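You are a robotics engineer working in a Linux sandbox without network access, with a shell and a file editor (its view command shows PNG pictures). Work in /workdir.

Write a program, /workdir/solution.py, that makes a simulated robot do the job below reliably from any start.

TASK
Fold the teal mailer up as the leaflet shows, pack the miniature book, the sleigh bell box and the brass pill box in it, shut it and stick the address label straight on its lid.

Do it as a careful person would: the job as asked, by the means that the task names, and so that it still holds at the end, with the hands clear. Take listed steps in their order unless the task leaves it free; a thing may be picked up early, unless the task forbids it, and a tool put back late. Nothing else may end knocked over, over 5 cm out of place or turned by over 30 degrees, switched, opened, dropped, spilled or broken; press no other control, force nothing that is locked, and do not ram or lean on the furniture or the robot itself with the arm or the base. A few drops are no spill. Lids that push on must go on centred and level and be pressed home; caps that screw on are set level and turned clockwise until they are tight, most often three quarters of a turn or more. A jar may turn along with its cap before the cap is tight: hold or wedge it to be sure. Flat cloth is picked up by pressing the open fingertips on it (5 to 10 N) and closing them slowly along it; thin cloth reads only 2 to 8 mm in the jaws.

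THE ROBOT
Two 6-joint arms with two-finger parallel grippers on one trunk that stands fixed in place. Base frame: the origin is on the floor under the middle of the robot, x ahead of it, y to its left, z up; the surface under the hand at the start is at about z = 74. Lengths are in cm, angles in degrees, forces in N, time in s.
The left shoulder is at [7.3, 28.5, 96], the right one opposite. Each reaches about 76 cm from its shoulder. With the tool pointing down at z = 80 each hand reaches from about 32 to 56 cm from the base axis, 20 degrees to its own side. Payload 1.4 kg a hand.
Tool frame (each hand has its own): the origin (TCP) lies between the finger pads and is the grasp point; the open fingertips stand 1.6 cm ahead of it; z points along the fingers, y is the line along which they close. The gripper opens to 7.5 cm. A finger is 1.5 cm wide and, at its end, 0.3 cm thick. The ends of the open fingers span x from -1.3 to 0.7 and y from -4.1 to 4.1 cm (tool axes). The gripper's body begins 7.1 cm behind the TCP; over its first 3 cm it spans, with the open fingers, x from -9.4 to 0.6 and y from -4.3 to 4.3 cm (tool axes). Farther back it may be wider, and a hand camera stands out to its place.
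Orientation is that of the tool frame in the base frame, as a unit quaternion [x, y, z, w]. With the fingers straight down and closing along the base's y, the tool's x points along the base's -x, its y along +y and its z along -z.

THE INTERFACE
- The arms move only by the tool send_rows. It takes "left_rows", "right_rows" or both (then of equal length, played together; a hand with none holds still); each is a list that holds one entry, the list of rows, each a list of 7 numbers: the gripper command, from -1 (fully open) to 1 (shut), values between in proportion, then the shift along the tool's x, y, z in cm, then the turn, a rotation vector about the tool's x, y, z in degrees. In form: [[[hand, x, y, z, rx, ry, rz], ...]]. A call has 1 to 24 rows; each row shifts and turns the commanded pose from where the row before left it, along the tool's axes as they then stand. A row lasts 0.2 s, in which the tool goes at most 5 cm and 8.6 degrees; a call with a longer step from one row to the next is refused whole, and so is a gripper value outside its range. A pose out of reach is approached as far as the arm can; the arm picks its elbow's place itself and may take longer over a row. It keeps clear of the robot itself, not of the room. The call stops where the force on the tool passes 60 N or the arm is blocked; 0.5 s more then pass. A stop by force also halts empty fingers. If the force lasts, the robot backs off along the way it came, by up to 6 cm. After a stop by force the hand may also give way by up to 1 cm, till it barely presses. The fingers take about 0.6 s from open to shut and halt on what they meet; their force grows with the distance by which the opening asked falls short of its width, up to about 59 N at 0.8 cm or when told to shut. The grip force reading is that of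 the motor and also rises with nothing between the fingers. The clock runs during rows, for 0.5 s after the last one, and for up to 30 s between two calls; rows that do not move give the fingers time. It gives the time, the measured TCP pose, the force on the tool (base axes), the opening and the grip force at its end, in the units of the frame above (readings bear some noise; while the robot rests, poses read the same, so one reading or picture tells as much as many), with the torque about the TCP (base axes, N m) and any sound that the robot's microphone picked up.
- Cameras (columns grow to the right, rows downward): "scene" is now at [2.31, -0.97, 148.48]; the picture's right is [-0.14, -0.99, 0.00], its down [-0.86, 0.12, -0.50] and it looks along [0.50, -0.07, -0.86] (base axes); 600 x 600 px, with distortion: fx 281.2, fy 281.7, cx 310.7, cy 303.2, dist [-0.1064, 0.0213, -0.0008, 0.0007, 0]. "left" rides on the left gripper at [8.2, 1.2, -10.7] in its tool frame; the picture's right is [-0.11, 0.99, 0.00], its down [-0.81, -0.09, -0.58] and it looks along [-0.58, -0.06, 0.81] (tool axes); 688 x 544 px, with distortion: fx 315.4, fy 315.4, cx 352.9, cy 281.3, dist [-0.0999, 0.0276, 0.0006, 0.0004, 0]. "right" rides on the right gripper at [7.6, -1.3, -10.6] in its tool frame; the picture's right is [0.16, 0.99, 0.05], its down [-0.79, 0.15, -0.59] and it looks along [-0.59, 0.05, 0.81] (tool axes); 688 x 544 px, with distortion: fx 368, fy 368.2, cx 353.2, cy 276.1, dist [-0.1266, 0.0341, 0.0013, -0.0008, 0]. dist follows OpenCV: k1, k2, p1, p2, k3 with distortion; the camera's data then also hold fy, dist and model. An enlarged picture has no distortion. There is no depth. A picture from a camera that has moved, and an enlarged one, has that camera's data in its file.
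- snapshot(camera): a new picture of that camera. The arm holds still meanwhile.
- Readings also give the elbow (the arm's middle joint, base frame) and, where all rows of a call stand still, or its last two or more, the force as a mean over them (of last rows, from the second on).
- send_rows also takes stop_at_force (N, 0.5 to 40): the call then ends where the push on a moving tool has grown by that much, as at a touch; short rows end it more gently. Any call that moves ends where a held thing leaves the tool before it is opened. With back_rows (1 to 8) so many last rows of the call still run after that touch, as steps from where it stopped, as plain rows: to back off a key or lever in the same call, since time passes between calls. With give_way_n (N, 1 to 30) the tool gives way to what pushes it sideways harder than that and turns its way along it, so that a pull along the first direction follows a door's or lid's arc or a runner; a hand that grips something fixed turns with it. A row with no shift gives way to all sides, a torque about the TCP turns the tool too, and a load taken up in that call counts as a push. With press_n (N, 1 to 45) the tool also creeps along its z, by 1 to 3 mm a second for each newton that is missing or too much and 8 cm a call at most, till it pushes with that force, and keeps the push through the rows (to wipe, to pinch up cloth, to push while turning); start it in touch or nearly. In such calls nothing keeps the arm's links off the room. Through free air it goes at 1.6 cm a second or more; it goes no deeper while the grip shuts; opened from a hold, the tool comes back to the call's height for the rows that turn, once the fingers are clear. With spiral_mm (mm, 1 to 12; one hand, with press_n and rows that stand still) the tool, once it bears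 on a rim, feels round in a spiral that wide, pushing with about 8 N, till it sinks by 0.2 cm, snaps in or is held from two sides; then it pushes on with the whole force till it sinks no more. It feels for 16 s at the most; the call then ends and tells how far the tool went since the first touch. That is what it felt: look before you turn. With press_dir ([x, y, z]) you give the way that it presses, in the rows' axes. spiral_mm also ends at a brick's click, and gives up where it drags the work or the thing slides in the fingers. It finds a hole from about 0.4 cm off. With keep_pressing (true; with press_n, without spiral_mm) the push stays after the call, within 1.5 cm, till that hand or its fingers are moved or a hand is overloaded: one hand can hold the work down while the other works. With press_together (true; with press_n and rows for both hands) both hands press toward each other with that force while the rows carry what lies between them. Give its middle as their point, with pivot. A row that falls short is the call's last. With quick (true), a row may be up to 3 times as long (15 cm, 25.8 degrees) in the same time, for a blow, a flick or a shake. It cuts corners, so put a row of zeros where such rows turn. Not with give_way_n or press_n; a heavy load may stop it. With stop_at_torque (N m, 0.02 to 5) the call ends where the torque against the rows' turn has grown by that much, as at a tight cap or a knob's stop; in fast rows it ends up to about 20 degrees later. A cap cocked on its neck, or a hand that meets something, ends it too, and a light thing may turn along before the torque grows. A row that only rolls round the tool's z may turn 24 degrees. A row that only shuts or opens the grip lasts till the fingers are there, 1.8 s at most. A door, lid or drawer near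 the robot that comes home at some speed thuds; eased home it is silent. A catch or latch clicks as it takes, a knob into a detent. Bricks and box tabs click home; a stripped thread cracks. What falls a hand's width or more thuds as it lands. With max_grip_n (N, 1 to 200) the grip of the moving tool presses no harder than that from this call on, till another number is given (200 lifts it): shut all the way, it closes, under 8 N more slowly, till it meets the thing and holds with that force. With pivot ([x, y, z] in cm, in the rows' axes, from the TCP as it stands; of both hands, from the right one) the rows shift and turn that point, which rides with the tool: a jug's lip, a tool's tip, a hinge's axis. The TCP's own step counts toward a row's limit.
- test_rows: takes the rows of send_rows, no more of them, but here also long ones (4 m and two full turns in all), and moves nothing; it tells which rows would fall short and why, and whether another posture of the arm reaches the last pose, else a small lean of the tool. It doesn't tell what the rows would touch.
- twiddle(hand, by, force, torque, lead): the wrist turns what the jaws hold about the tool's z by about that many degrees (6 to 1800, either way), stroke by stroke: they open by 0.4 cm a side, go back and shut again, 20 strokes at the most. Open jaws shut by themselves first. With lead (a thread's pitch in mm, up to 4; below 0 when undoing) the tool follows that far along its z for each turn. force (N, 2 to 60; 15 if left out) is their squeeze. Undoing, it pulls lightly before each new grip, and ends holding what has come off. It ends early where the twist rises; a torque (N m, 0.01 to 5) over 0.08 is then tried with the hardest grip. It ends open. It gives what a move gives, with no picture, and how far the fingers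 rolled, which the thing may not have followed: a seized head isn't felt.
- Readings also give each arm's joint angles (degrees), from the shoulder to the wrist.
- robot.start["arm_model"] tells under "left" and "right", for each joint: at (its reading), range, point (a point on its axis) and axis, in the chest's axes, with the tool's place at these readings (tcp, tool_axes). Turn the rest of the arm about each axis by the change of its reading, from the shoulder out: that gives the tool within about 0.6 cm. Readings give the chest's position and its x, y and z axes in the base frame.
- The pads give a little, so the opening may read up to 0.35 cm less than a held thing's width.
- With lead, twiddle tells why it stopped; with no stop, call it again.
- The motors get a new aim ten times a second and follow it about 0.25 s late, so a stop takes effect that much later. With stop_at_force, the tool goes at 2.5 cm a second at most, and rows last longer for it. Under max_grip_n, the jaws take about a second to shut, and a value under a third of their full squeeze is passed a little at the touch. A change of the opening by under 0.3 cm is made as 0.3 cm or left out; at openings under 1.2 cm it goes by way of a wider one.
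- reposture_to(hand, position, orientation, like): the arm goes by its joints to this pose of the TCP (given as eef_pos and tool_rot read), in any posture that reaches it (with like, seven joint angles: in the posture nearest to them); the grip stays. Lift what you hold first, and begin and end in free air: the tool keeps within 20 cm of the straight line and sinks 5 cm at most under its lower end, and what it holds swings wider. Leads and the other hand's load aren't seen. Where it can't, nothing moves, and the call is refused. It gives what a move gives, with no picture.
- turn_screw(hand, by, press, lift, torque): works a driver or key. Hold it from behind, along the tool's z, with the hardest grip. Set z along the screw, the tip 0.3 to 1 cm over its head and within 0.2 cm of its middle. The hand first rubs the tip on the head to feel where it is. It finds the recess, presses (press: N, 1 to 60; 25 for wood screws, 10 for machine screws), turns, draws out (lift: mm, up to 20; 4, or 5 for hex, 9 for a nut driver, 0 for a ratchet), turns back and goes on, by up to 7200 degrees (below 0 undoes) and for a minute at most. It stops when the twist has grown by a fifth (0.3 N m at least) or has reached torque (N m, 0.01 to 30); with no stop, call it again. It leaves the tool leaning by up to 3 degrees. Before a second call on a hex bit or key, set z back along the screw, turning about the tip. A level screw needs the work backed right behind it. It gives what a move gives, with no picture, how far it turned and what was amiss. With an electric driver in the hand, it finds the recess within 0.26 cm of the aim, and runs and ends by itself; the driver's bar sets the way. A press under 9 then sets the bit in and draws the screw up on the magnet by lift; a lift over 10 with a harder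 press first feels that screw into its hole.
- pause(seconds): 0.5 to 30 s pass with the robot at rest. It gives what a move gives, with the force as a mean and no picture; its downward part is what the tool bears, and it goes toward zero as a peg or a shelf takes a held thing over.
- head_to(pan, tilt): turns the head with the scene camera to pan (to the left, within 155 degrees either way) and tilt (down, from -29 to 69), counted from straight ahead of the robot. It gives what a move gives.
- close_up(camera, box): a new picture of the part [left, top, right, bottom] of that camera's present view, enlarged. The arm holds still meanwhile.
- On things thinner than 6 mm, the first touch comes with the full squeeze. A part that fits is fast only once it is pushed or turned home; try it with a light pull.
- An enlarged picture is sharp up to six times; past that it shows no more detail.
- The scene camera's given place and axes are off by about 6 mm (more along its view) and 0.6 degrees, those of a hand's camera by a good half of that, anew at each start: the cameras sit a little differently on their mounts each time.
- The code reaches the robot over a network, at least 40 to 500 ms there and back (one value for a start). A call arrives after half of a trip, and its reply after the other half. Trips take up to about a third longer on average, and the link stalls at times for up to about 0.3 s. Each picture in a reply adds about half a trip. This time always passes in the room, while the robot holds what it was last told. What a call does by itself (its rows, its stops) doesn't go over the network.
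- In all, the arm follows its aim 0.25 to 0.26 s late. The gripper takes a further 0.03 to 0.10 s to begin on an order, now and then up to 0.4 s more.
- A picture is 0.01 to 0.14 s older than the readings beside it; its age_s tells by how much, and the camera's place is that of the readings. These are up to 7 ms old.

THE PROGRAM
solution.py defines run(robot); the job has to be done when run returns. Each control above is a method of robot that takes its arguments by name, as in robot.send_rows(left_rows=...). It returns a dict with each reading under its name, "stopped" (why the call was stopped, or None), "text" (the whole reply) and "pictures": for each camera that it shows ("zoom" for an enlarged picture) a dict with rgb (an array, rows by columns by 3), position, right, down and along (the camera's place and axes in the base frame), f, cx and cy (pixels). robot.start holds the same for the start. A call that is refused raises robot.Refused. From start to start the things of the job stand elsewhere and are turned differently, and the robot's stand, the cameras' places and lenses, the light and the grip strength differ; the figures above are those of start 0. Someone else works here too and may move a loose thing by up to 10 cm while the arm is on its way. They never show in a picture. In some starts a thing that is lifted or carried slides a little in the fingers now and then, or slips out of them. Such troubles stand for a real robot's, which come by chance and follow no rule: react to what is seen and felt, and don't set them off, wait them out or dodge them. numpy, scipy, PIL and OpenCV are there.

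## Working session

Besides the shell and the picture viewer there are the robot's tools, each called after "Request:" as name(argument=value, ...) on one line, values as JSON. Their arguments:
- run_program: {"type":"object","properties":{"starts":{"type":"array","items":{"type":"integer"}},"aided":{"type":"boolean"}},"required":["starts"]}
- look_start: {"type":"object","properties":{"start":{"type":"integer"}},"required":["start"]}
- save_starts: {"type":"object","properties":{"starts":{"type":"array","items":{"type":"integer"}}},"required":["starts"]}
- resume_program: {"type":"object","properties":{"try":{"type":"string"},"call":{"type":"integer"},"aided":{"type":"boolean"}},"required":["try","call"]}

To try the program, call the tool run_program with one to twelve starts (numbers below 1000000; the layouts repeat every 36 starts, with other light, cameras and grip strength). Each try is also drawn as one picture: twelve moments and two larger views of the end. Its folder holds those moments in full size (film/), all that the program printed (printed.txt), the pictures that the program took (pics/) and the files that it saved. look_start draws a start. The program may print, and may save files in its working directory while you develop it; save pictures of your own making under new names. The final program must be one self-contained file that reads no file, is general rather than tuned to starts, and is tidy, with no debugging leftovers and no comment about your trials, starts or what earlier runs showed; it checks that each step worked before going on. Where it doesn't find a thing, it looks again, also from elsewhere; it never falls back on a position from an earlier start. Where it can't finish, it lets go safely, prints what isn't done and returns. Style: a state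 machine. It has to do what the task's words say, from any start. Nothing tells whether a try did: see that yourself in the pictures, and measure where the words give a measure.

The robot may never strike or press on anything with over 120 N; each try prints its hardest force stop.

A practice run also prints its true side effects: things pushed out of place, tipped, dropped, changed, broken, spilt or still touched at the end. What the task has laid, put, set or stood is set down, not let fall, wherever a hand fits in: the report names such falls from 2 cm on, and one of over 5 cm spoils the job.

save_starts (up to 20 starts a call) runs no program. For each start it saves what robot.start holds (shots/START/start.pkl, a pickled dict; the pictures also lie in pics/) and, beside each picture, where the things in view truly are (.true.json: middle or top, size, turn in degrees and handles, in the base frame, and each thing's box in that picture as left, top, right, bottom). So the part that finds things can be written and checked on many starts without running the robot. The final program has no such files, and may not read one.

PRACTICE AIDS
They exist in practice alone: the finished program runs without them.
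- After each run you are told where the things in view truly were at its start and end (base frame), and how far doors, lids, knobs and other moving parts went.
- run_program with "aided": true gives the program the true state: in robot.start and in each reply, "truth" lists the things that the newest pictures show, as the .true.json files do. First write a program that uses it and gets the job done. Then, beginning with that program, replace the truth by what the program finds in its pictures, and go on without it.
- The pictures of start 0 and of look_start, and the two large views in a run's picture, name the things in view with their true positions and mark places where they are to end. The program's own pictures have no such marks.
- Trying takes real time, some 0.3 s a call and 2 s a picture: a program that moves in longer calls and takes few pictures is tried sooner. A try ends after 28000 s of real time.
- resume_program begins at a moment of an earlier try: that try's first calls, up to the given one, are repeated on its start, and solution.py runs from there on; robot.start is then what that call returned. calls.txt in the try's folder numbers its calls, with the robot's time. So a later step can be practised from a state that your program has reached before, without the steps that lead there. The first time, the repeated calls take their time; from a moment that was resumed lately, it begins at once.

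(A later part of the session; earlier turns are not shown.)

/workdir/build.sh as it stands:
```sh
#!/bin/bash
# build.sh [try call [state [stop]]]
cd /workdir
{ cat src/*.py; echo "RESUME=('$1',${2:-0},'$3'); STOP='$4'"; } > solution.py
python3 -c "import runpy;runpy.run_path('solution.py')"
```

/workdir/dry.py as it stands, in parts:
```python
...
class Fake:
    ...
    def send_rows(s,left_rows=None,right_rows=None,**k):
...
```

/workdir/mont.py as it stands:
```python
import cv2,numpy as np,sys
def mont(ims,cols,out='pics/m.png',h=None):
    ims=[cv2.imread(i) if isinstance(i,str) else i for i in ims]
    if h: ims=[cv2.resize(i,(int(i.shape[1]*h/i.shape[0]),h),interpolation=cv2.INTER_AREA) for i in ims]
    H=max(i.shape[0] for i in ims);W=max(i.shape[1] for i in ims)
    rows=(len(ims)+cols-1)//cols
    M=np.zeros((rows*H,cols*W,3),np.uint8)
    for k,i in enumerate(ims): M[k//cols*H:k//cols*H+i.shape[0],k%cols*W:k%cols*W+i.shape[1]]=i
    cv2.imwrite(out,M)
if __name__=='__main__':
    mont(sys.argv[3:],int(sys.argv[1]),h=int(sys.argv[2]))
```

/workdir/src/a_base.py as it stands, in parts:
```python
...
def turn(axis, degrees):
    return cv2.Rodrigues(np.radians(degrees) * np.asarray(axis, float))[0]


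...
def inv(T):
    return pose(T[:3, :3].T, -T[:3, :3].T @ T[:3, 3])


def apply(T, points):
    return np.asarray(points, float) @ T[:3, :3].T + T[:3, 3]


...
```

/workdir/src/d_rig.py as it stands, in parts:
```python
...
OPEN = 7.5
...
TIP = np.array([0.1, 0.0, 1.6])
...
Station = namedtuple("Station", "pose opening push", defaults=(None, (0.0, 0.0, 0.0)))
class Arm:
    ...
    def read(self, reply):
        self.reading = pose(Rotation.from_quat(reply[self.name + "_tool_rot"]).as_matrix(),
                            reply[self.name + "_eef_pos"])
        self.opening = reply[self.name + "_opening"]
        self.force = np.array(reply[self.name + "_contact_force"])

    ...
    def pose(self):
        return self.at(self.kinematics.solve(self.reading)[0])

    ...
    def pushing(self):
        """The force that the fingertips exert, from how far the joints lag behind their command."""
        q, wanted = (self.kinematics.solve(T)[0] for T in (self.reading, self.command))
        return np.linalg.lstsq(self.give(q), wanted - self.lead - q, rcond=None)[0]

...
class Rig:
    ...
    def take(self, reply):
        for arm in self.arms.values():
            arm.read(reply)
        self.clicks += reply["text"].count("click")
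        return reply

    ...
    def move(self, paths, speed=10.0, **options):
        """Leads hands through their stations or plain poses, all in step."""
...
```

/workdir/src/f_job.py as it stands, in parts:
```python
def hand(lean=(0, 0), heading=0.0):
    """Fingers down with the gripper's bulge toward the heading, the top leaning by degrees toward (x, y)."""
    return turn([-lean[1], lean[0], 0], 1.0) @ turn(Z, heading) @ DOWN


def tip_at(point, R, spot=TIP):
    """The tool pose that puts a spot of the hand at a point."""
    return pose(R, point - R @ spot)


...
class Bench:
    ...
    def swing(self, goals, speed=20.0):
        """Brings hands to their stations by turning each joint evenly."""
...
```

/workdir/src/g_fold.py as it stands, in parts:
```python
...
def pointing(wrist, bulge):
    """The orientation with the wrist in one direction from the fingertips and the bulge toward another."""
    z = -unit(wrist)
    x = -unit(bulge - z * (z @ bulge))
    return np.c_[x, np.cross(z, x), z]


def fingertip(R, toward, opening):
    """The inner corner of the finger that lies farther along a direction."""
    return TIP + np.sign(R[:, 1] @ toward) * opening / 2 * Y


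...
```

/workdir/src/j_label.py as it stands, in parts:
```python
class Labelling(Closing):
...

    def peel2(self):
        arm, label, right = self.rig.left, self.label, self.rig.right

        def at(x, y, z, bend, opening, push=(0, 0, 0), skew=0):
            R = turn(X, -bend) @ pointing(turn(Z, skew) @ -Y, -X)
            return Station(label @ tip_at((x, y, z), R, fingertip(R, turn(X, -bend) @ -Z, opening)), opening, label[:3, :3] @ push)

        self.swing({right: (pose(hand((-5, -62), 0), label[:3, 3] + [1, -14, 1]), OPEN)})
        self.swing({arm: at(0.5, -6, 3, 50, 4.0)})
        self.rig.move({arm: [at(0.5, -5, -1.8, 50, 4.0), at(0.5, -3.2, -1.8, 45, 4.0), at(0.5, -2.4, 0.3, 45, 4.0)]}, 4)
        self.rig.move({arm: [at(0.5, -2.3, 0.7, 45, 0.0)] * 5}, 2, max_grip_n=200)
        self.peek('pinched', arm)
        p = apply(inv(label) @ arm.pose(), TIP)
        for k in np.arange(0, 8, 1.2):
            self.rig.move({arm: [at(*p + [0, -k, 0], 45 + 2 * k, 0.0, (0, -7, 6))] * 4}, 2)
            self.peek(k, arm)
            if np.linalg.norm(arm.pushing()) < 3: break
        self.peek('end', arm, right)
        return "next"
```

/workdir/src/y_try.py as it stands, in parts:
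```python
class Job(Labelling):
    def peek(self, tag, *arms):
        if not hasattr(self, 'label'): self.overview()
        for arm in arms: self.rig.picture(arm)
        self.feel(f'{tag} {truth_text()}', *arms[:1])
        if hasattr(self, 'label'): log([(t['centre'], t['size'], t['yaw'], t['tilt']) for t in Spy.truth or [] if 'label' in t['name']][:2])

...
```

View /workdir/pics/m.png

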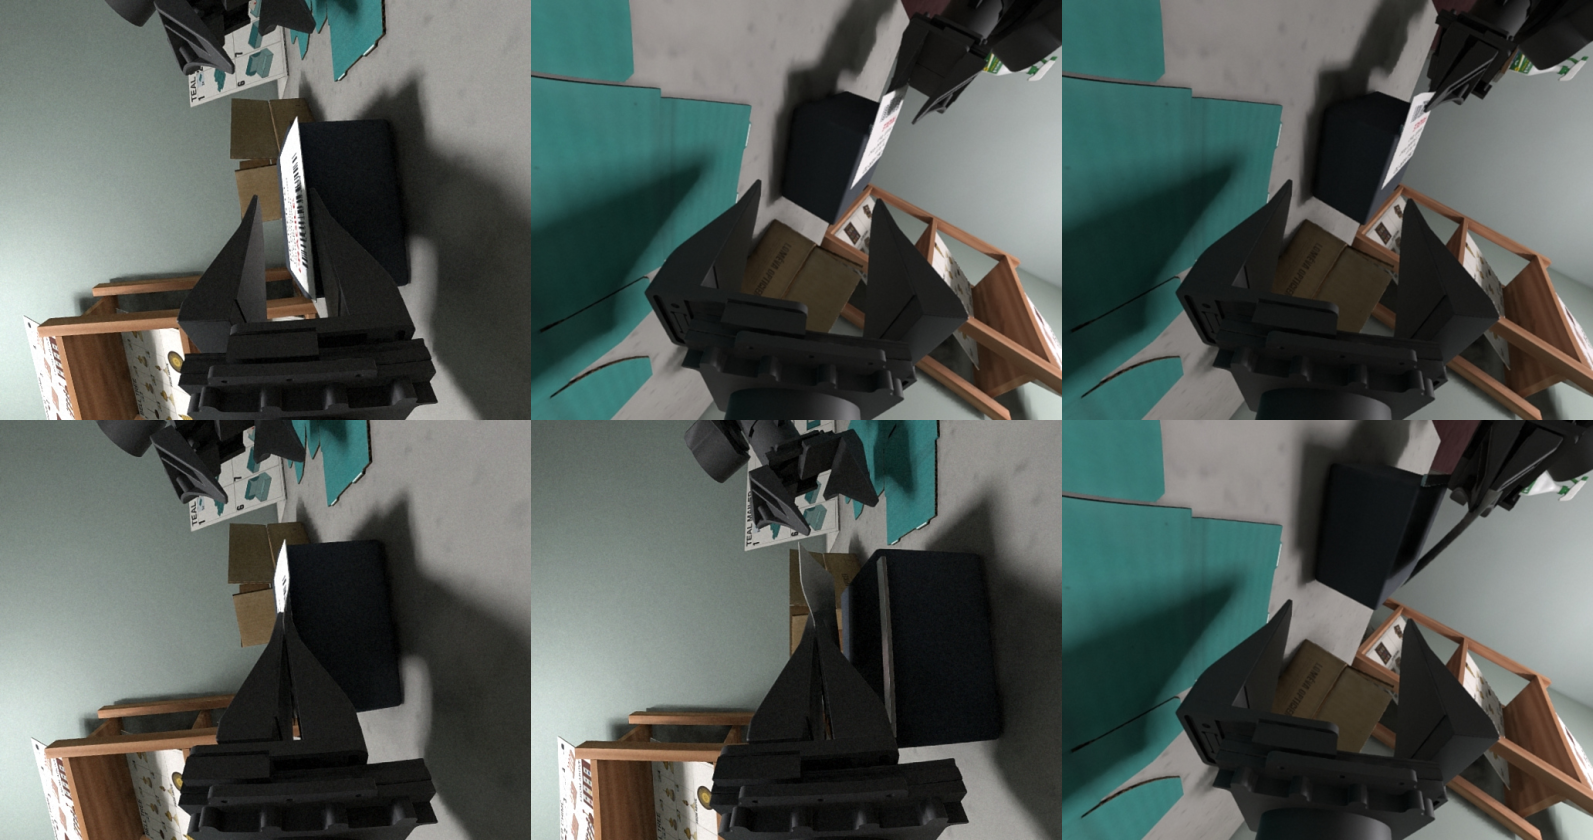

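```bash
cd /workdir && cat src/a_base.py src/b_arm.py src/d_rig.py
```

```text
import math
import re
from collections import namedtuple
from functools import partial
from itertools import product

import numpy as np
import cv2
from scipy.spatial.transform import Rotation
from scipy.optimize import least_squares

HANDS = ("left", "right")
X, Y, Z = np.eye(3)


def unit(v):
    v = np.asarray(v, float)
    return v / np.linalg.norm(v)


def turn(axis, degrees):
    return cv2.Rodrigues(np.radians(degrees) * np.asarray(axis, float))[0]


def rotvec(R):
    return np.degrees(Rotation.from_matrix(R[:3, :3]).as_rotvec())


def pose(R=np.eye(3), p=(0, 0, 0)):
    T = np.eye(4)
    T[:3, :3], T[:3, 3] = R, p
    return T


def inv(T):
    return pose(T[:3, :3].T, -T[:3, :3].T @ T[:3, 3])


def apply(T, points):
    return np.asarray(points, float) @ T[:3, :3].T + T[:3, 3]


def about(point, axis, degrees):
    R = turn(axis, degrees)
    return pose(R, point - R @ np.asarray(point, float))


DOWN = np.diag([-1.0, 1.0, -1.0])


class Kinematics:
    """One arm's chain (a swivel, three pitch joints, a side tilt, a roll), sized from the robot's model."""

    def __init__(self, start, hand):
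        model = start["arm_model"][hand]
        used = [i for i, (low, high) in enumerate(model["range"]) if high > low]
        points = np.array(model["point"])[used] + start["chest position"]
        at, tilt_axis = np.array(model["at"])[used], unit(model["axis"][used[4]])
        self.range = np.array(model["range"])[used]
        self.range[4] -= self.range[4].mean()
        self.base = np.r_[points[0, :2], points[1, 2]]
        wrist = points[4] + tilt_axis * ((points[3] - points[4]) @ tilt_axis)
        self.lengths = np.linalg.norm(np.diff([self.base, *points[1:4], wrist], axis=0), axis=1)
        self.crook = np.degrees(np.arccos(unit(points[3] - points[2])[2])) - at[1] - at[2]
        self.wrist = np.array(model["tool_axes"]) @ (wrist - model["tcp"] - start["chest position"])

    def chain(self, q):
        """The tool's pose, and a point and the direction of each joint's axis."""
        swivel = turn(Z, q[0])
        pitches = np.radians([90, q[1], q[1] + q[2] + self.crook, q[1] + q[2] + q[3]])
        links = self.lengths[:, None] * (np.outer(np.sin(pitches), swivel[:, 0]) + np.outer(np.cos(pitches), Z))
        joints = self.base + np.cumsum(links, axis=0)
        R = swivel @ turn(Y, q[1] + q[2] + q[3]) @ turn(X, q[4])
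        axes = np.array([Z, swivel[:, 1], swivel[:, 1], swivel[:, 1], R[:, 0], R[:, 2]])
        R = R @ turn(Z, q[5])
        return pose(R, joints[3] - R @ self.wrist), np.array([self.base, *joints, joints[3]]), axes

    def solve(self, T, zeros=0.0):
        """Joint angles for a pose, and their least distance from a joint's end (negative out of reach)."""
        wrist = apply(T, self.wrist) - self.base
        swivel = math.degrees(math.atan2(wrist[1], wrist[0]))
        R = turn(Z, -swivel) @ T[:3, :3]
        pitch = math.pi - math.atan2(R[0, 2], -R[2, 2])
        tilt = -math.asin(max(-1.0, min(1.0, R[1, 2])))
        roll = math.atan2(R[1, 0], R[1, 1])
        offset, upper, fore, neck = self.lengths
        out = math.hypot(wrist[0], wrist[1]) - offset - neck * math.sin(pitch)
        up = wrist[2] - neck * math.cos(pitch)
        stretch = (out * out + up * up - upper * upper - fore * fore) / (2 * upper * fore)
        elbow = math.acos(max(-1.0, min(1.0, stretch)))
        shoulder = math.atan2(out, up) - math.atan2(fore * math.sin(elbow), upper + fore * math.cos(elbow))
        elbow -= math.radians(self.crook)
        q = np.r_[swivel, np.degrees([shoulder, elbow, pitch - shoulder - elbow, tilt, roll])] - zeros
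        spare = min((q - self.range[:, 0]).min(), (self.range[:, 1] - q).min(), 200 * (1 - abs(stretch)))
        return q, spare


class Trouble(Exception):
    """A step of the job cannot be carried out."""


OPEN = 7.5
FRICTION_LAG = np.array([0.14, 0.33, 0.27, 0.2, 0.3, 0.3])
JOINT_STIFFNESS = np.array([78.0, 78.0, 78.0, 11.0, 11.0, 11.0])
TIP = np.array([0.1, 0.0, 1.6])
MID_POSTURE = np.array([0.0, 30.0, 100.0, 35.0, 0.0, 0.0])
# Spreads of an arm's errors: joint zeros, gains and bends, swivel play, link lengths, base, camera aim.
ARM_SPREAD = np.repeat([2.5, 0.25, 0.2, 0.15, 0.23, 0.9, 0.8, 0.3], [6, 6, 6, 1, 4, 3, 3, 3])


def twist(x, centre=np.zeros(3)):
    return pose(p=x[:3]) @ about(centre, x[3:], 1.0)


def block(xs, ys, zs):
    return np.array(list(product(xs, ys, zs)), float)


def between(A, B, share):
    return pose(A[:3, :3] @ turn(rotvec(inv(A) @ B), share), A[:3, 3] + share * (B[:3, 3] - A[:3, 3]))


def apart(A, B):
    return np.linalg.norm(A[:3, 3] - B[:3, 3]), np.linalg.norm(rotvec(inv(A) @ B))


# A hand's pose, its opening (None keeps it) and the force in newtons that its fingertips exert there.
Station = namedtuple("Station", "pose opening push", defaults=(None, (0.0, 0.0, 0.0)))


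class Arm:
    """An arm's readings and command, and the calibration that links them to the hand's true pose."""

    def __init__(self, start, name):
        self.name, self.side = name, 1 if name == "right" else -1
        self.kinematics = Kinematics(start, name)
        self.read(start)
        self.command, self.grip = self.reading, self.opening
        self.given_mount = inv(self.reading) @ Picture(start["pictures"][name]).T
        self.camera_at = self.given_mount[:3, 3]
        self.errors, self.lead = np.zeros(len(ARM_SPREAD)), np.zeros(6)
        self.trim, self.sightings = np.zeros(3), []
        self.aim, self.push = self.pose(), np.zeros(3)

    def read(self, reply):
        self.reading = pose(Rotation.from_quat(reply[self.name + "_tool_rot"]).as_matrix(),
                            reply[self.name + "_eef_pos"])
        self.opening = reply[self.name + "_opening"]
        self.force = np.array(reply[self.name + "_contact_force"])

    def mount(self):
        return pose(self.given_mount[:3, :3] @ turn(self.errors[29:], 1.0), self.camera_at)

    def model(self, q, play, slopes=False):
        """The true tool pose at these joint readings, and if asked how it changes with the errors."""
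        e = self.errors
        swing = (q - MID_POSTURE - [35 * self.side, 0, 0, 0, 0, 0]) / [50, 50, 50, 50, 50, 80]
        T, points, axes = self.kinematics.chain(
            q + e[:6] + e[6:12] * swing + e[12:18] * swing ** 2 + np.eye(6)[0] * e[18] * play)
        links = np.diff(points[:5], axis=0) / self.kinematics.lengths[:, None]
        T = twist(e[23:29], points[0]) @ pose(p=e[19:23] @ links) @ T
        if not slopes:
            return T
        camera = T @ self.mount()
        joints = np.c_[np.radians(np.cross(axes, camera[:3, 3] - points)), axes]
        base = np.c_[np.radians(np.cross(np.eye(3), camera[:3, 3] - points[0])), np.eye(3)]
        return T, np.vstack([joints, joints * swing[:, None], joints * swing[:, None] ** 2, joints[0] * play,
                             np.c_[links, 0 * links], np.eye(6)[:3], base,
                             np.c_[np.zeros((3, 3)), camera[:3, :3].T]]).T

    def play(self):
        return self.lead[0] / FRICTION_LAG[0]

    def at(self, q):
        return pose(p=self.trim) @ self.model(q, self.play())

    def pose(self):
        return self.at(self.kinematics.solve(self.reading)[0])

    def joints_for(self, T):
        """The joint readings at which the hand truly has this pose, and their spare range."""
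        T = pose(p=-self.trim) @ T
        q, spare = self.kinematics.solve(T)
        for _ in range(3):
            q, spare = self.kinematics.solve(self.kinematics.chain(q + self.errors[:6])[0]
                                             @ inv(self.model(q, self.play())) @ T, self.errors[:6])
        return q, spare

    def give(self, q):
        """By how many degrees each joint yields to a newton at the fingertips, along each axis."""
        T, points, axes = self.kinematics.chain(q)
        return np.degrees(np.cross(axes, apply(T, TIP) - points) / 100 / JOINT_STIFFNESS[:, None])

    def pushing(self):
        """The force that the fingertips exert, from how far the joints lag behind their command."""
        q, wanted = (self.kinematics.solve(T)[0] for T in (self.reading, self.command))
        return np.linalg.lstsq(self.give(q), wanted - self.lead - q, rcond=None)[0]

    def solids(self):
        """Convex hulls around the arm; the first five, the gripper, show in its own camera."""
        T, half = self.pose(), self.opening / 2
        parts = [block((-9.7, 0.9), (-4.6, 4.6), (-10.5, -6.8))]
        for s in (-1, 1):
            parts += [np.vstack([block((-0.6, 0.8), (half - 0.15, half + 0.45), (1.75,)),
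                                 block((-6.5, 0.9), (half - 0.15, half + 2.2), (-4.4,))]) * [1, s, 1],
                      block((-9.6, 0.9), (half - 0.15, half + 2.4), (-7, -4.2)) * [1, s, 1]]
        parts += [block((-8, -1), (-3.5, 3.5), (-20, -10)),
                  np.vstack([block((-1, 0), (-1.2, 1.2), (-13, -10)),
                             self.camera_at + block((-2, 3), (-2.3, 2.3), (-3.5, 1))])]
        joints, cube = self.kinematics.chain(self.kinematics.solve(T)[0])[1], block(*[(-4, 4)] * 3)
        return [apply(T, part) for part in parts] + [np.vstack([a + cube, b + cube])
                                                     for a, b in zip(joints[1:4], joints[2:5])]

    def calibrate(self):
        """Fits the errors to the camera poses that were measured against the mailer."""
        for _ in range(5):
            H, g = np.diag(ARM_SPREAD ** -2.0), -self.errors / ARM_SPREAD ** 2
            for q, play, seen, spread in self.sightings:
                T, J = self.model(q, play, slopes=True)
                camera = T @ self.mount()
                miss = np.r_[seen[:3, 3] - camera[:3, 3], rotvec(seen @ inv(camera))]
                weight = np.linalg.inv(spread + 0.08 ** 2 * np.eye(6))
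                H, g = H + J.T @ weight @ J, g + J.T @ weight @ miss
            self.errors = self.errors + np.linalg.solve(H, g)


class Rig:
    """Moves the hands along paths of true poses and takes pictures."""

    def __init__(self, robot):
        self.robot = robot
        self.left, self.right = (Arm(robot.start, name) for name in HANDS)
        self.arms = {-1: self.left, 1: self.right}
        self.scene_mount = np.eye(4)
        self.clicks = 0

    def take(self, reply):
        for arm in self.arms.values():
            arm.read(reply)
        self.clicks += reply["text"].count("click")
        return reply

    def wait(self, seconds=0.5):
        self.take(self.robot.pause(seconds=seconds))

    def move(self, paths, speed=10.0, **options):
        """Leads hands through their stations or plain poses, all in step."""
        tracks = {arm: [Station(arm.aim, arm.grip, arm.push)] for arm in paths}
        for stations in zip(*paths.values()):
            legs = {}
            for arm, station in zip(paths, stations):
                start, (T, opening, push) = tracks[arm][-1], station if isinstance(station, tuple) else Station(station)
                legs[arm] = (start, Station(T, start.opening if opening is None else opening, np.array(push, float)))
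            rows = max(max(np.divide((*apart(a.pose, b.pose), np.linalg.norm(a.push - b.push)),
                                     (0.2 * speed, min(7.0, 2.5 + 0.5 * speed), 2.5))) for a, b in legs.values())
            rows = max(1, math.ceil(rows - 0.02))
            for arm, (a, b) in legs.items():
                tracks[arm] += [Station(between(a.pose, b.pose, share), a.opening + share * (b.opening - a.opening),
                                        a.push + share * (b.push - a.push)) for share in np.arange(1, rows + 1) / rows]
        return self.follow({arm: track[1:] for arm, track in tracks.items()}, options)

    def follow(self, tracks, options):
        joints = {arm: [arm.joints_for(T) for T, _, _ in [Station(arm.aim)] + track] for arm, track in tracks.items()}
        for arm, postures in joints.items():
            worst = min(postures[1:], key=lambda posture: posture[1])
            if worst[1] < 0.5:
                raise Trouble(f"the {arm.name} hand cannot reach along its path (joints {worst[0].round()})")
        first = 0
        while first < len(next(iter(tracks.values()))):
            rows = {}
            for arm, track in tracks.items():
                rows[arm.name + "_rows"] = [[self.row(arm, track[k], joints[arm][k][0], joints[arm][k + 1][0])
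                                             for k in range(first, min(first + 24, len(track)))]]
            reply = self.take(self.robot.send_rows(**rows, **options))
            let_go = re.search(r"row (\d+).*held thing left", reply["text"])
            first += int(let_go[1]) if let_go else 24
            if let_go:
                for arm in tracks:
                    arm.command = arm.reading
            elif reply["stopped"] or "out of reach" in reply["text"]:
                for arm in tracks:
                    arm.command, arm.aim, arm.push = arm.reading, arm.pose(), np.zeros(3)
                raise Trouble(f"a move was cut short ({reply['stopped']})")
        return reply

    @staticmethod
    def row(arm, station, before, after):
        """The row for one step; each joint's command leads by what friction and the push hold it back."""
        arm.aim, arm.grip, arm.push = station
        arm.lead = np.clip(arm.lead + after - before, -FRICTION_LAG, FRICTION_LAG)
        command = arm.kinematics.chain(after + arm.lead + arm.give(after) @ arm.push)[0]
        step = inv(arm.command) @ command
        shift, spin = step[:3, 3], rotvec(step)
        share = 1 / max(1.0, np.linalg.norm(shift) / 4.9, np.linalg.norm(spin) / 8.5)
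        arm.command = arm.command @ pose(turn(spin, share), shift * share)
        return [float(v) for v in (np.clip(1 - 2 * arm.grip / OPEN, -1, 1), *shift * share, *spin * share)]

    def picture(self, arm=None, box=None):
        """A picture from a hand's camera or the head's, with the camera's calibrated pose."""
        name = arm.name if arm else "scene"
        if box is None:
            picture = Picture(self.robot.snapshot(camera=name)["pictures"][name])
        else:
            picture = Picture(self.robot.close_up(camera=name, box=[int(v) for v in box])["pictures"]["zoom"])
        picture.arm = arm
        if arm:
            arm.reading = picture.T @ inv(arm.given_mount)
            picture.T = arm.pose() @ arm.mount()
        else:
            picture.T = picture.T @ self.scene_mount
        for other in self.arms.values():
            picture.hide(other.solids()[:5] if other is arm else other.solids())
        return picture
```

```bash
cd /workdir && cat src/f_job.py; sed -n 1,140p src/g_fold.py
```

```text
def hand(lean=(0, 0), heading=0.0):
    """Fingers down with the gripper's bulge toward the heading, the top leaning by degrees toward (x, y)."""
    return turn([-lean[1], lean[0], 0], 1.0) @ turn(Z, heading) @ DOWN


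def tip_at(point, R, spot=TIP):
    """The tool pose that puts a spot of the hand at a point."""
    return pose(R, point - R @ spot)


def polar(size, degrees):
    return size * np.array([math.cos(math.radians(degrees)), math.sin(math.radians(degrees))])


class Bench:
    """What the robot knows of its work, and the moves and looks that all steps share."""

    def __init__(self, robot):
        self.rig = Rig(robot)
        self.arms = self.rig.arms
        self.mailer = None

    def swing(self, goals, speed=20.0):
        """Brings hands to their stations by turning each joint evenly."""
        ways, rows = {}, 1
        for arm, goal in goals.items():
            T, grip = goal[:2] if isinstance(goal, tuple) else (goal, arm.grip)
            start, (end, spare) = arm.joints_for(arm.aim)[0], arm.joints_for(self.within_reach(arm, T))
            if spare < 0.5:
                raise Trouble(f"the {arm.name} hand cannot reach its station (joints {end.round()})")
            ways[arm] = (start, end, grip)
            marks = [arm.at(q) for q in np.linspace(start, end, 6)]
            for A, B in zip(marks, marks[1:]):
                rows = max(rows, math.ceil(5 * max(np.divide(apart(A, B), (0.2 * speed, 7.6)))))
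        self.rig.follow({arm: [Station(arm.at(q), grip, np.zeros(3)) for q in np.linspace(start, end, rows + 1)[1:]]
                         for arm, (start, end, grip) in ways.items()}, {})

    def rest(self, arm):
        return pose(hand((-15, 0)), (32, -36 * arm.side, 100))

    def overview(self):
        """An enlarged picture of the mailer from the head."""
        corners = np.vstack([apply(place, np.c_[PANELS[name][3], np.zeros(len(PANELS[name][3]))])
                             for name, place in zip(NAMES, self.mailer.places())])
        pixels = self.scene.project(corners)
        middle, half = (pixels.min(0) + pixels.max(0)) / 2, np.ptp(pixels, axis=0).max() / 2 + 18
        return self.rig.picture(box=np.clip([*middle - half, *middle + half], 0, len(self.scene.rgb)))

    def look(self, ranges=(), slide=1.5, arms=()):
        """Measures the mailer's place and angles anew; ranges bound the creases that may have moved."""
        pictures = [self.overview(), *(self.rig.picture(arm) for arm in arms)]
        expected, matched = track_mailer(self.mailer, pictures, slide, dict(ranges))
        log('LOOK', self.mailer.T[:2, 3], round(rotvec(self.mailer.T)[2], 1), fmt({k: self.mailer.angles[k] for k in ranges}, -1), f'{matched.sum()}/{expected.sum():.0f}', *[f'{nm(n)}:{b}/{a:.0f}' for n, a, b in zip(NAMES, expected, matched) if n in ranges and b < .6 * a], '| true', truth_text())
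        return matched.sum() / max(expected.sum(), 60)

    def find_blank(self):
        self.swing({arm: (self.rest(arm), OPEN) for arm in self.arms.values()})
        for pan, tilt in ((0, 62), (20, 55), (-20, 55)):
            self.rig.take(self.rig.robot.head_to(pan=pan, tilt=tilt))
            self.scene = self.rig.picture()
            T, cover = search_blank(self.scene, 74.0)
            if cover > 0.55:
                break
        else:
            raise Trouble("the flat mailer is not to be seen")
        self.mailer = Mailer(T)
        view = self.overview()
        given = view.T
        fit_mailer(self.mailer, [view], 3.0, {}, [(1.5, 0.7)], (2.5, 1.5, 0.8, 0.4, 0.2))
        shift = pose(p=given[:3, 3] - view.T[:3, 3])
        self.mailer.T = shift @ self.mailer.T
        self.rig.scene_mount = inv(given) @ shift @ view.T
        self.scene.T = self.scene.T @ self.rig.scene_mount
        return "calibrate"

    def calibrate(self):
        """Looks at the blank from many poses with each hand and fits the arms' errors."""
        for arm in self.arms.values():
            s, pictures = arm.side, []
            middle = apply(self.mailer.T, (0, 5, 0))
            for (x, y, z), lean, heading in (((0, 0, 14), (-10, 5), 20), ((-6, 6, 10), (0, 0), -20),
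                                             ((-9, 10, 8), (-20, 20), -50), ((6, 10, 7), (-5, -10), 0),
                                             ((12, 0, 12), (-25, 10), 30), ((3, -7, 6), (-10, 25), 60),
                                             ((-5, -6, 10), (10, 20), 95), ((-12, 0, 6), (-25, 0), 120),
                                             ((-6, 8, 6), (15, 10), 80), ((-10, 3, 7), (0, 35), 10)):
                goal = pose(hand((lean[0], -s * lean[1]), s * heading), middle + [x, -s * y, z])
                self.swing({arm: (goal, OPEN)})
                self.rig.wait()
                picture = self.rig.picture(arm)
                pictures.append(picture)
                reaches = (4.0, 3.0, 2.0) * (len(arm.sightings) < 2) + (1.5, 0.8, 0.4, 0.2, 0.2)
                expected, matched, spread = fit_mailer(self.mailer, [picture], 0.0, {}, [(2.0, 5.0)], reaches)
                if matched.sum() > 90:
                    arm.sightings.append((arm.kinematics.solve(arm.reading)[0], arm.play(), picture.T, spread[3:, 3:]))
                    log(arm.name, int(expected.sum()), matched.sum(), 'miss', picture.T[:3, 3] - (arm.pose() @ arm.mount())[:3, 3])
                    arm.calibrate()
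            if len(arm.sightings) < 5:
                raise Trouble(f"the {arm.name} hand's camera does not find the mailer")
            for _ in range(3):
                arm.camera_at = sight_fingertips(arm, pictures)
                arm.calibrate()
            log(arm.camera_at - arm.given_mount[:3, 3], arm.errors)
            self.swing({arm: self.rest(arm)})
        return "try1"

    @staticmethod
    def within_reach(arm, T, spot=TIP, spare=6.0):
        """The pose, leaned toward the shoulder about a spot of the hand as far as the joints need."""
        point = apply(T, spot)
        axis = unit(np.cross(point - arm.kinematics.base, Z))
        options = [about(point, axis, lean) @ T for lean in range(0, 60, 2)]
        return next((option for option in options if arm.joints_for(option)[1] >= spare), T)


def sided(side, outward, back, heading=90.0):
    """A hand's orientation in the mailer's frame, given for the right hand and mirrored for the left."""
    return hand((side * outward, back), 90 + side * (heading - 90))


def pointing(wrist, bulge):
    """The orientation with the wrist in one direction from the fingertips and the bulge toward another."""
    z = -unit(wrist)
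    x = -unit(bulge - z * (z @ bulge))
    return np.c_[x, np.cross(z, x), z]


def fingertip(R, toward, opening):
    """The inner corner of the finger that lies farther along a direction."""
    return TIP + np.sign(R[:, 1] @ toward) * opening / 2 * Y


def backed(station, distance):
    """A station drawn back along the fingers."""
    return Station(station.pose @ pose(p=-distance * Z), station.opening)


def raised(station, height):
    return Station(pose(p=height * Z) @ station.pose, station.opening)


def pushed(station, extra):
    return station._replace(push=station.push + extra)


class Crease:
    """Places and directions about one panel's crease, in the mailer's frame."""

    def __init__(self, name, angles, along):
        parent, point, outward, _ = PANELS[name]
        place = folded(angles)[parent]
        self.centre = apply(place, np.array([*point, CARD / 2]) + along * np.abs(np.cross(outward, Z)))
        self.flat, self.up = place[:3, :3] @ outward, place[:3, 2]

    def out(self, angle):
        return polar(1, angle) @ [self.flat, self.up]

    def at(self, angle, radius, lift=0.0):
        return self.centre + radius * self.out(angle) + lift * self.out(angle + 90)


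class Folding(Bench):
    def station(self, point, R, opening=None, push=(0, 0, 0), spot=TIP):
        """A station that is given in the mailer's frame."""
        return Station(self.mailer.T @ tip_at(point, R, spot), opening, self.mailer.T[:3, :3] @ push)

    def pin(self, arm, point, R, opening=0.0, force=26.0):
        """Presses the mailer onto the table with a hand's fingertips."""
        point = np.array([*point, CARD][:3])
        self.swing({arm: self.station(point + 6 * Z - 4 * R[:, 2], R, opening)})
        self.rig.move({arm: [self.station(point + 1.5 * Z, R)]})
        self.rig.move({arm: [self.station(point, R), self.station(point - 0.025 * force * Z, R, push=-force * Z)]}, 4)

    def unpin(self, arm):
        T = arm.aim
        self.rig.move({arm: [pose(p=0.6 * Z) @ T, pose(p=2 * Z) @ T, pose(p=7 * Z - 4 * T[:3, 2]) @ T]})

    def drag(self, goal, force=8.0):
        """Slides the mailer to a place with both hands' fingertips pressed on its floor."""
        start = self.mailer.T

        def on(arm, share, height, down=0.0, pull=0.0):
            here, ahead = (apply(between(start, goal, t), (5.5 * arm.side, -0.4, height)) for t in (share, share + 0.01))
            R = turn(Z, np.clip(rotvec(turn(Z, 90) @ between(start, goal, share)[:3, :3])[2], -15, 15) - 90) @ sided(arm.side, 20, -27)
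            return Station(tip_at(here, R), 0.0, pull * unit(ahead - here) - down * Z)

        def both(steps, speed):
            self.rig.move({arm: [on(arm, *step) for step in steps] for arm in self.arms.values()}, speed)

        self.swing({arm: backed(on(arm, 0, 5), 6) for arm in self.arms.values()})
        both([(0, 1.5)], 10)
        both([(0, CARD), (0, 0, force), *((t, 0, force, 0.3 * force) for t in np.linspace(0, 1, 7))], 5)
        for _ in range(2):
            ends = {arm: on(arm, 1, 0).pose for arm in self.arms.values()}
            short = {arm: (apply(T, TIP) - apply(arm.pose(), TIP)) * [1, 1, 0] for arm, T in ends.items()}
            log('short', *short.values())
            self.rig.move({arm: [Station(T, 0.0, arm.push + 1.6 * np.clip(short[arm], -1.5, 1.5))] * 3 for arm, T in ends.items()})
        both([(1, 0, force), (1, 1)], 3)
        self.rig.move({arm: [backed(on(arm, 1, 5), 6)] for arm in self.arms.values()})
        self.swing({arm: self.rest(arm) for arm in self.arms.values()})
        self.mailer.T = goal
        self.look(slide=3)

    def square_up(self):
        self.look({"front": (60, 110), "back": (50, 110), ("wing", 1): (-20, 30)}, 3)
        self.drag(pose(turn(Z, -90), (40, -1, self.mailer.T[2, 3])))
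        return "fold_ears"

    def work(self, arm, stations, speed):
        """Moves one hand while the other, which pins the mailer, leans against most of its push."""
        other = self.arms[-arm.side]
        braces = [Station(other.aim, None, np.r_[-0.6 * np.asarray(push)[:2], other.push[2]]) for _, _, push in stations]
        self.rig.move({arm: stations, other: braces}, speed)

    def pry(self, arm, crease, length, R, force, angle):
        """Lifts a flat panel by the friction of a finger pad on its edge; tells whether the edge stayed on."""
        spot, radius = fingertip(R, crease.flat, 3.0), length - 0.03 * force
        low = crease.centre * [1, 1, 0] - 0.1 * Z

        def edge(out, up, inward=0.0, down=0.0):
            return self.station(low + out * crease.flat + up * Z, R, 3.0, -inward * crease.flat - down * Z, spot)

        def lifted(a, out, share):
            push = share * force * (min(0.4, 0.08 + 0.025 * a) * crease.out(a + 90) - crease.out(a))
            return self.station(crease.at(a, out, -0.05), R, 3.0, push, spot)

        self.swing({arm: edge(length + 1.0, 4.0)})
        self.work(arm, [edge(length + 0.7, 0.4), edge(length + 0.6, 0, 0, 1)], 3)
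        self.feel('down', arm)
        self.work(arm, [edge(length, 0, 1, 1), edge(length - 0.1, 0, 3, 2),
                        *(edge(radius, 0, force, down) for down in np.linspace(1.5 + 0.15 * force, 0, 8))], 3)
        self.feel('pushed', arm)
        self.work(arm, [lifted(a, radius, 1) for a in (2, *np.linspace(5, angle, 5))], 0.8)
        held = -arm.pushing() @ self.mailer.T[:3, :3] @ crease.out(angle) > 0.6 * force
        log('pry', held, self.mailer.T[:3, :3].T @ arm.pushing())
        self.work(arm, [lifted(0.6 * angle, length, 0.3), lifted(0.6 * angle, length + 1.5, 0)], 3)
        return held

    def raise_front(self):
        left, right = self.rig.left, self.rig.right
        self.pin(left, (1, 4.5), hand((-40, -3), 75))
        crease = Crease("front", {}, 2.5)
        self.pry(right, crease, 6.24, hand((15, -6), 180), 10, 32)
        self.peek('pried')
        R = hand((20, -16), 180)

        def on(a, radius, push=0.0):
            return self.station(crease.at(a, radius, -0.3 * (a > 5)), R, 0.0, push * crease.out(max(a + 90, 135)))

        self.work(right, [on(15, 8.5), on(1, 7.2), on(1, 6.3)], 4)
        self.work(right, [on(12, 5.9, 4), on(22, 5.7, 6), *(on(a, 5.4, 6.5) for a in (35, 50, 70)), *(on(a, 5.2, 5) for a in (90, 105, 120, 130, 141))], 3)
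        self.peek('over', right)
        self.rig.wait(15)
```

```bash
cd /workdir && python3 - <<'E'
s=open('src/j_label.py').read()
i=s.index('    def peel2')
s=s[:i]+'''    def peel2(self):
        arm, label, right = self.rig.left, self.label, self.rig.right

        def at(x, y, z, bend, opening, push=(0, 0, 0), skew=0):
            R = turn(X, -bend) @ pointing(turn(Z, skew) @ -Y, -X)
            return Station(label @ tip_at((x, y, z), R, fingertip(R, turn(X, -bend) @ -Z, opening)), opening, label[:3, :3] @ push)

        self.swing({right: (pose(hand((-5, -62), 0), label[:3, 3] + [1, -14, 1]), OPEN)})
        self.swing({arm: at(0.5, -6, 3, 50, 4.0)})
        self.rig.move({arm: [at(0.5, -5, -1.8, 50, 4.0), at(0.5, -3.2, -1.8, 45, 4.0), at(0.5, -2.4, 0.3, 45, 4.0)]}, 4)
        self.rig.move({arm: [at(0.5, -2.3, 0.7, 45, 0.0)] * 5}, 2, max_grip_n=200)
        self.peek('pinched', arm)
        for step in ((0, 0, 4), (0, -8, 0), (0, -4, 4), (0, 0, 8), (0, -14, 0), (0, -8, 8)):
            up = arm.command[:3, :3].T @ label[:3, :3] @ step
            self.rig.take(self.rig.robot.send_rows(left_rows=[[[1, *up, 0, 0, 0], [1, *-up, 0, 0, 0]]], quick=True))
            p = apply(inv(label) @ arm.pose(), TIP)
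            self.rig.move({arm: [at(*p, 45, 0.0, (0, 0, 7))] * 2}, 2)
            self.peek(step, arm)
            if np.linalg.norm(arm.pushing()) < 3: break
            self.rig.move({arm: [at(*p, 45, 0.0)] * 2}, 2)
        self.peek('end', arm, right)
        return "next"
'''
open('src/j_label.py','w').write(s)
E
cat > ll <<'E'
#!/bin/bash
cd /workdir; ./lg ${1:-40} 260 | sed 's/\[10.0, 9.2, 0.0\], //; s/\[12.0, 11.8, 7.5\], //; s/@42.3,0.6,-102//' | cut -c1-170
E
chmod +x ll; ./build.sh 046_start15 74 peel2 next
```

```text
(no output)
```

Request:
resume_program(try="046_start15", call=74, aided=true)

```text
start 15: the program ran to its end; ended at 139 s after 15 calls; force stops 2, the hardest at 60 N; side effects: order label is still touched; picture: runs/054_start15/film.png
truly, at the start (base frame, cm): teal mailer middle [42.3, 0.6, 74.4], turned -102.0 degrees; miniature book middle [30.2, -32.8, 75.7], turned 15.0 degrees; teal mailer inside top [42.7, 0.6, 74.5], turned -102.0 degrees; sleigh bell box middle [31.5, -45.4, 75.8], turned -6.0 degrees; brass pill box middle [34.5, -39.5, 75.7], turned -63.0 degrees; address label middle [44.6, 35.9, 81.7], turned -89.0 degrees; order tray middle [32.0, -39.6, 74.9], turned -169.0 degrees; teal mailer right inner wall middle [38.1, -18.8, 74.4], turned to 0.0 degrees (shut 90.0, open 0.0); label feeder middle [48.3, 35.9, 78.0], turned -89.0 degrees; teal mailer right wall top middle [38.8, -15.5, 74.4], turned to 0.0 degrees (shut 90.0, open 0.0); teal mailer right front ear middle [31.0, -9.3, 74.4], turned to -0.0 degrees (shut 90.0, open 0.0); teal mailer right outer wall middle [39.6, -12.1, 74.4], turned to -0.0 degrees (shut 90.0, open 0.0); teal mailer left inner wall middle [46.5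, 20.1, 74.4], turned to 0.0 degrees (shut 90.0, open 0.0); teal mailer right back ear middle [48.5, -13.1, 74.4], turned to 0.0 degrees (shut 90.0, open 0.0); teal mailer left front ear middle [36.2, 14.4, 74.4], turned to -0.0 degrees (shut 90.0, open 0.0); mailing carton left flap middle [62.1, 33.3, 83.6], turned to 7.0 degrees (shut -90.0, open 60.0)
truly, at the end (base frame, cm): teal mailer middle [42.3, 0.6, 74.4], turned -102.0 degrees; miniature book middle [30.2, -32.8, 75.7], turned 15.0 degrees; teal mailer inside top [42.7, 0.6, 74.5], turned -102.0 degrees; sleigh bell box middle [31.5, -45.4, 75.8], turned -6.0 degrees; brass pill box middle [34.5, -39.5, 75.7], turned -63.0 degrees; address label middle [29.8, 35.5, 82.9], turned -85.0 degrees; teal mailer left inner wall middle [46.5, 20.1, 74.4], turned to 0.0 degrees (shut 90.0, open 0.0); teal mailer left wall top middle [45.8, 16.8, 74.4], turned to 0.0 degrees (shut 90.0, open 0.0); label feeder middle [33.0, 35.8, 78.0], turned -85.0 degrees; teal mailer left outer wall middle [45.1, 13.4, 74.4], turned to -0.0 degrees (shut 90.0, open 0.0); teal mailer left front ear middle [36.2, 14.4, 74.4], turned to -0.0 degrees (shut 90.0, open 0.0); teal mailer left back ear middle [53.6, 10.6, 74.4], turned to 0.0 degrees (shut 90.0, open 0.0); mailing carton front flap middle [62.3, 22.5, 84.0], turned to 6.0 degrees (shut -90.0, open 60.0); mailing carton left flap middle [62.1, 33.3, 83.6], turned to 7.0 degrees (shut -90.0, open 60.0); teal mailer left lid wing middle [62.3, 7.6, 74.4], turned to 0.0 degrees (shut 90.0, open 0.0); teal mailer front wall middle [33.5, 2.6, 74.4], turned to 0.0 degrees (shut 90.0, open 0.0)
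truly, parts that move: teal mailer right inner wall turns from 90 (shut) to 0 (open) degrees: 0 at the start, 0 to 0 on the way, 0 at the end; teal mailer right wall top turns from 90 (shut) to 0 (open) degrees: 0 at the start, 0 to 0 on the way, 0 at the end; teal mailer right front ear turns from 90 (shut) to 0 (open) degrees: -0 at the start, -0 to -0 on the way, -0 at the end; teal mailer right outer wall turns from 90 (shut) to 0 (open) degrees: -0 at the start, -0 to -0 on the way, -0 at the end; teal mailer left inner wall turns from 90 (shut) to 0 (open) degrees: 0 at the start, 0 to 0 on the way, 0 at the end; teal mailer right back ear turns from 90 (shut) to 0 (open) degrees: 0 at the start, 0 to 0 on the way, 0 at the end; teal mailer left front ear turns from 90 (shut) to 0 (open) degrees: -0 at the start, -0 to -0 on the way, -0 at the end; mailing carton left flap turns from -90 (shut) to 60 (open) degrees: 7 at the start, 7 to 7 on the way, 7 at the end
```

```bash
cd /workdir && ./ll
```

```text
11:32:43
runs/054_start15
[74] STATE peel2 cpu 0.39
[80] pinched   | [-33.77  -7.5    8.09] [-0.2  1.9 -1.3] 0.02 [-8.5 39.4]
[80] [([44.9, 35.8, 82.8], -89.0, 0), ([48.3, 35.9, 78.0], -89.0, 0)]
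[83] (0, 0, 4)   | [-33.27  -8.93   8.25] [0.2 3.8 4.1] 0.02 [-9.1 39.5]
[83] [([43.4, 35.7, 82.8], -88.0, 0), ([46.7, 35.8, 78.0], -88.0, 0)]
[85] TEXT ['stops so far: 1, the hardest at 60 N', 'stopped in row 2 (left hand): the force on the tool passed its limit at 60 N (the readings are from after the stop); t
[86] TEXT ['stops so far: 1, the hardest at 60 N']
[87] (0, -8, 0)   | [-31.49 -18.01   8.17] [ -2.6 134.5 -97.7] 0.02 [-9.1 39.1]
[87] [([34.3, 36.0, 82.8], -87.0, 0), ([37.6, 36.2, 78.0], -87.0, 0)]
[88] TEXT ['stops so far: 1, the hardest at 60 N']
[89] TEXT ['stops so far: 2, the hardest at 60 N', 'stopped in row 2 (left hand): the force on the tool passed its limit at 60 N (the readings are from after the stop); t
[89] Traceback (most recent call last):
  File "solution.py", line 1484, in run
    state = getattr(job, state)()
  File "solution.py", line 1401, in peel2
    self.rig.move({arm: [at(*p, 45, 0.0, (0, 0, 7))] * 2}, 2)
  File "solution.py", line 372, in move
    return self.follow({arm: track[1:] for arm, track in tracks.items()}, options)
  File "solution.py", line 379, in follow
    raise Trouble(f"the {arm.name} hand cannot reach along its path (joints {worst[0].round()})")
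<run_path>.Trouble: the left hand cannot reach along its path (joints [ 54. -30. 175.   1.  36. -47.])
```

```bash
cd /workdir && ls runs/048_start15/film | tail -5; python3 - <<'E'
import cv2,numpy as np
from mont import mont
a=cv2.imread('runs/046_start15/p072_l.jpg')
b=cv2.imread('runs/048_start15/p095_l.jpg')[130:450,300:620]
c=cv2.imread('runs/048_start15/p096_r.jpg')[20:280,300:560]
g=lambda x:(255*(x/255.)**0.5).astype(np.uint8)
mont([g(a),g(cv2.resize(b,(544,544),interpolation=cv2.INTER_CUBIC)),g(cv2.resize(c,(544,544),interpolation=cv2.INTER_CUBIC))],3)
E
```

```text
07_140s.png
08_140s.png
09_147s.png
10_147s.png
11_147s.png
```

View /workdir/pics/m.png

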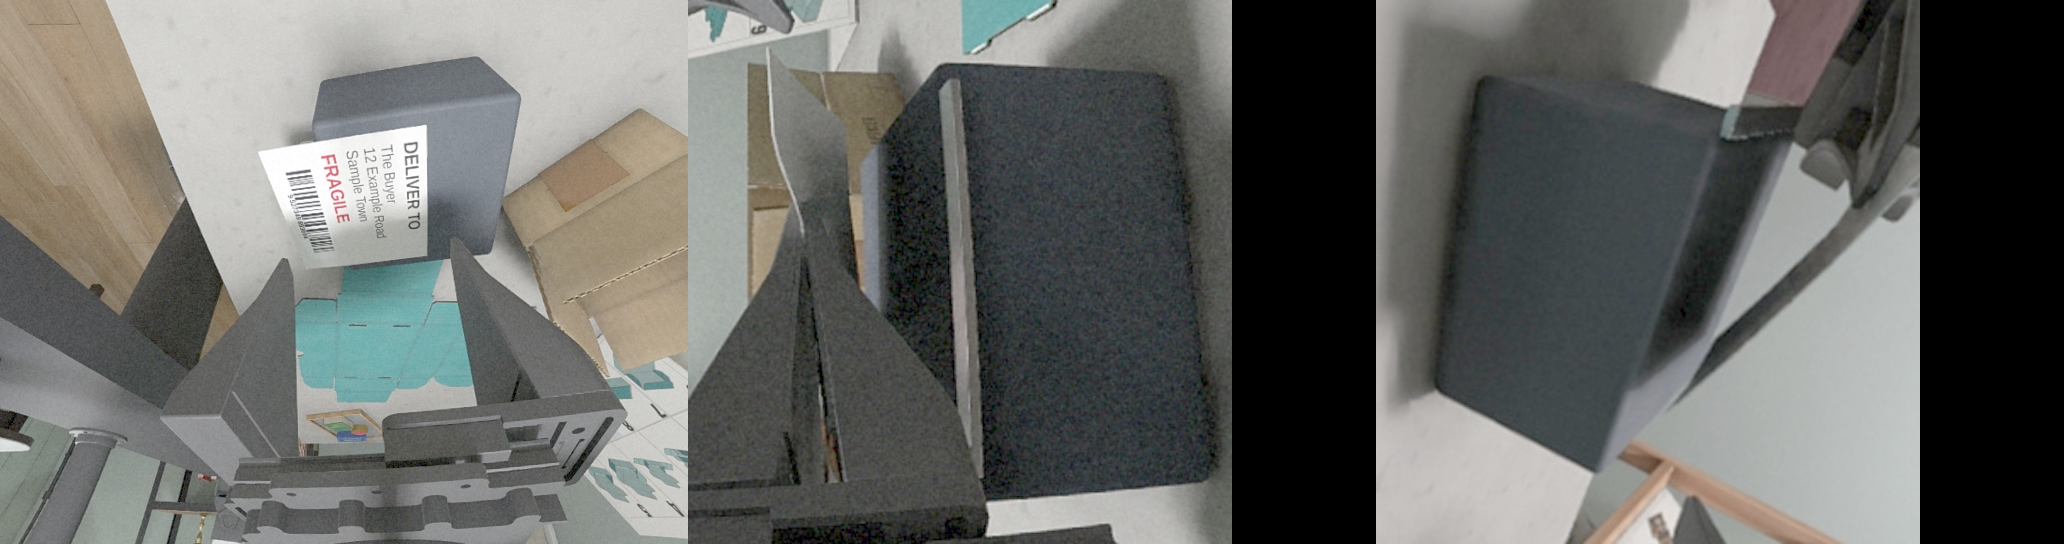

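```bash
cd /workdir && python3 - <<'E'
s=open('src/j_label.py').read()
i=s.index("        for step in ((0, 0, 4)")
s=s[:i]+'''        p = apply(inv(label) @ arm.pose(), TIP)
        for k in (3, 4.5, 5.5, 6.5, 7.5, 8.5, 10):
            self.rig.move({arm: [at(*p + [0, min(k, 6), k], 45, 0.0, (0, 0, 10))]}, 8)
            self.peek(k, arm)
            if np.linalg.norm(arm.pushing()) < 3: break
        self.peek('end', arm, right)
        return "next"
'''
s=s.replace("[at(0.5, -2.3, 0.7, 45, 0.0)] * 5","[at(0.5, -2.0, 0.45, 45, 0.0)] * 5")
open('src/j_label.py','w').write(s)
E
./build.sh 046_start15 74 peel2 next
```

```text
(no output)
```

Request:
resume_program(try="046_start15", call=74, aided=true)

```text
start 15: the program ran to its end; ended at 139 s after 23 calls; force stops 0; side effects: order label feed tipped; order label is still touched; picture: runs/055_start15/film.png
truly, at the start (base frame, cm): teal mailer middle [42.3, 0.6, 74.4], turned -102.0 degrees; miniature book middle [30.2, -32.8, 75.7], turned 15.0 degrees; teal mailer inside top [42.7, 0.6, 74.5], turned -102.0 degrees; sleigh bell box middle [31.5, -45.4, 75.8], turned -6.0 degrees; brass pill box middle [34.5, -39.5, 75.7], turned -63.0 degrees; address label middle [44.6, 35.9, 81.7], turned -89.0 degrees; order tray middle [32.0, -39.6, 74.9], turned -169.0 degrees; teal mailer right inner wall middle [38.1, -18.8, 74.4], turned to 0.0 degrees (shut 90.0, open 0.0); label feeder middle [48.3, 35.9, 78.0], turned -89.0 degrees; teal mailer right wall top middle [38.8, -15.5, 74.4], turned to 0.0 degrees (shut 90.0, open 0.0); teal mailer right front ear middle [31.0, -9.3, 74.4], turned to -0.0 degrees (shut 90.0, open 0.0); teal mailer right outer wall middle [39.6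, -12.1, 74.4], turned to -0.0 degrees (shut 90.0, open 0.0); teal mailer left inner wall middle [46.5, 20.1, 74.4], turned to 0.0 degrees (shut 90.0, open 0.0); teal mailer right back ear middle [48.5, -13.1, 74.4], turned to 0.0 degrees (shut 90.0, open 0.0); teal mailer left front ear middle [36.2, 14.4, 74.4], turned to -0.0 degrees (shut 90.0, open 0.0); mailing carton left flap middle [62.1, 33.3, 83.6], turned to 7.0 degrees (shut -90.0, open 60.0)
truly, at the end (base frame, cm): teal mailer middle [42.3, 0.6, 74.4], turned -102.0 degrees; miniature book middle [30.2, -32.8, 75.7], turned 15.0 degrees; teal mailer inside top [42.7, 0.6, 74.5], turned -102.0 degrees; sleigh bell box middle [31.5, -45.4, 75.8], turned -6.0 degrees; brass pill box middle [34.5, -39.5, 75.7], turned -63.0 degrees; address label middle [47.5, 35.8, 86.5], turned -88.0 degrees; teal mailer left inner wall middle [46.5, 20.1, 74.4], turned to 0.0 degrees (shut 90.0, open 0.0); label feeder middle [47.7, 35.8, 81.0], turned -88.0 degrees; teal mailer left wall top middle [45.8, 16.8, 74.4], turned to 0.0 degrees (shut 90.0, open 0.0); teal mailer left outer wall middle [45.1, 13.4, 74.4], turned to -0.0 degrees (shut 90.0, open 0.0); teal mailer left front ear middle [36.2, 14.4, 74.4], turned to -0.0 degrees (shut 90.0, open 0.0); teal mailer left back ear middle [53.6, 10.6, 74.4], turned to 0.0 degrees (shut 90.0, open 0.0); mailing carton front flap middle [62.3, 22.5, 84.0], turned to 6.0 degrees (shut -90.0, open 60.0); mailing carton left flap middle [62.1, 33.3, 83.6], turned to 7.0 degrees (shut -90.0, open 60.0); teal mailer left lid wing middle [62.3, 7.6, 74.4], turned to 0.0 degrees (shut 90.0, open 0.0); mailing carton middle [67.5, 26.6, 77.3], turned -52.0 degrees
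truly, parts that move: teal mailer right inner wall turns from 90 (shut) to 0 (open) degrees: 0 at the start, 0 to 0 on the way, 0 at the end; teal mailer right wall top turns from 90 (shut) to 0 (open) degrees: 0 at the start, 0 to 0 on the way, 0 at the end; teal mailer right front ear turns from 90 (shut) to 0 (open) degrees: -0 at the start, -0 to -0 on the way, -0 at the end; teal mailer right outer wall turns from 90 (shut) to 0 (open) degrees: -0 at the start, -0 to -0 on the way, -0 at the end; teal mailer left inner wall turns from 90 (shut) to 0 (open) degrees: 0 at the start, 0 to 0 on the way, 0 at the end; teal mailer right back ear turns from 90 (shut) to 0 (open) degrees: 0 at the start, 0 to 0 on the way, 0 at the end; teal mailer left front ear turns from 90 (shut) to 0 (open) degrees: -0 at the start, -0 to -0 on the way, -0 at the end; mailing carton left flap turns from -90 (shut) to 60 (open) degrees: 7 at the start, 7 to 7 on the way, 7 at the end
```

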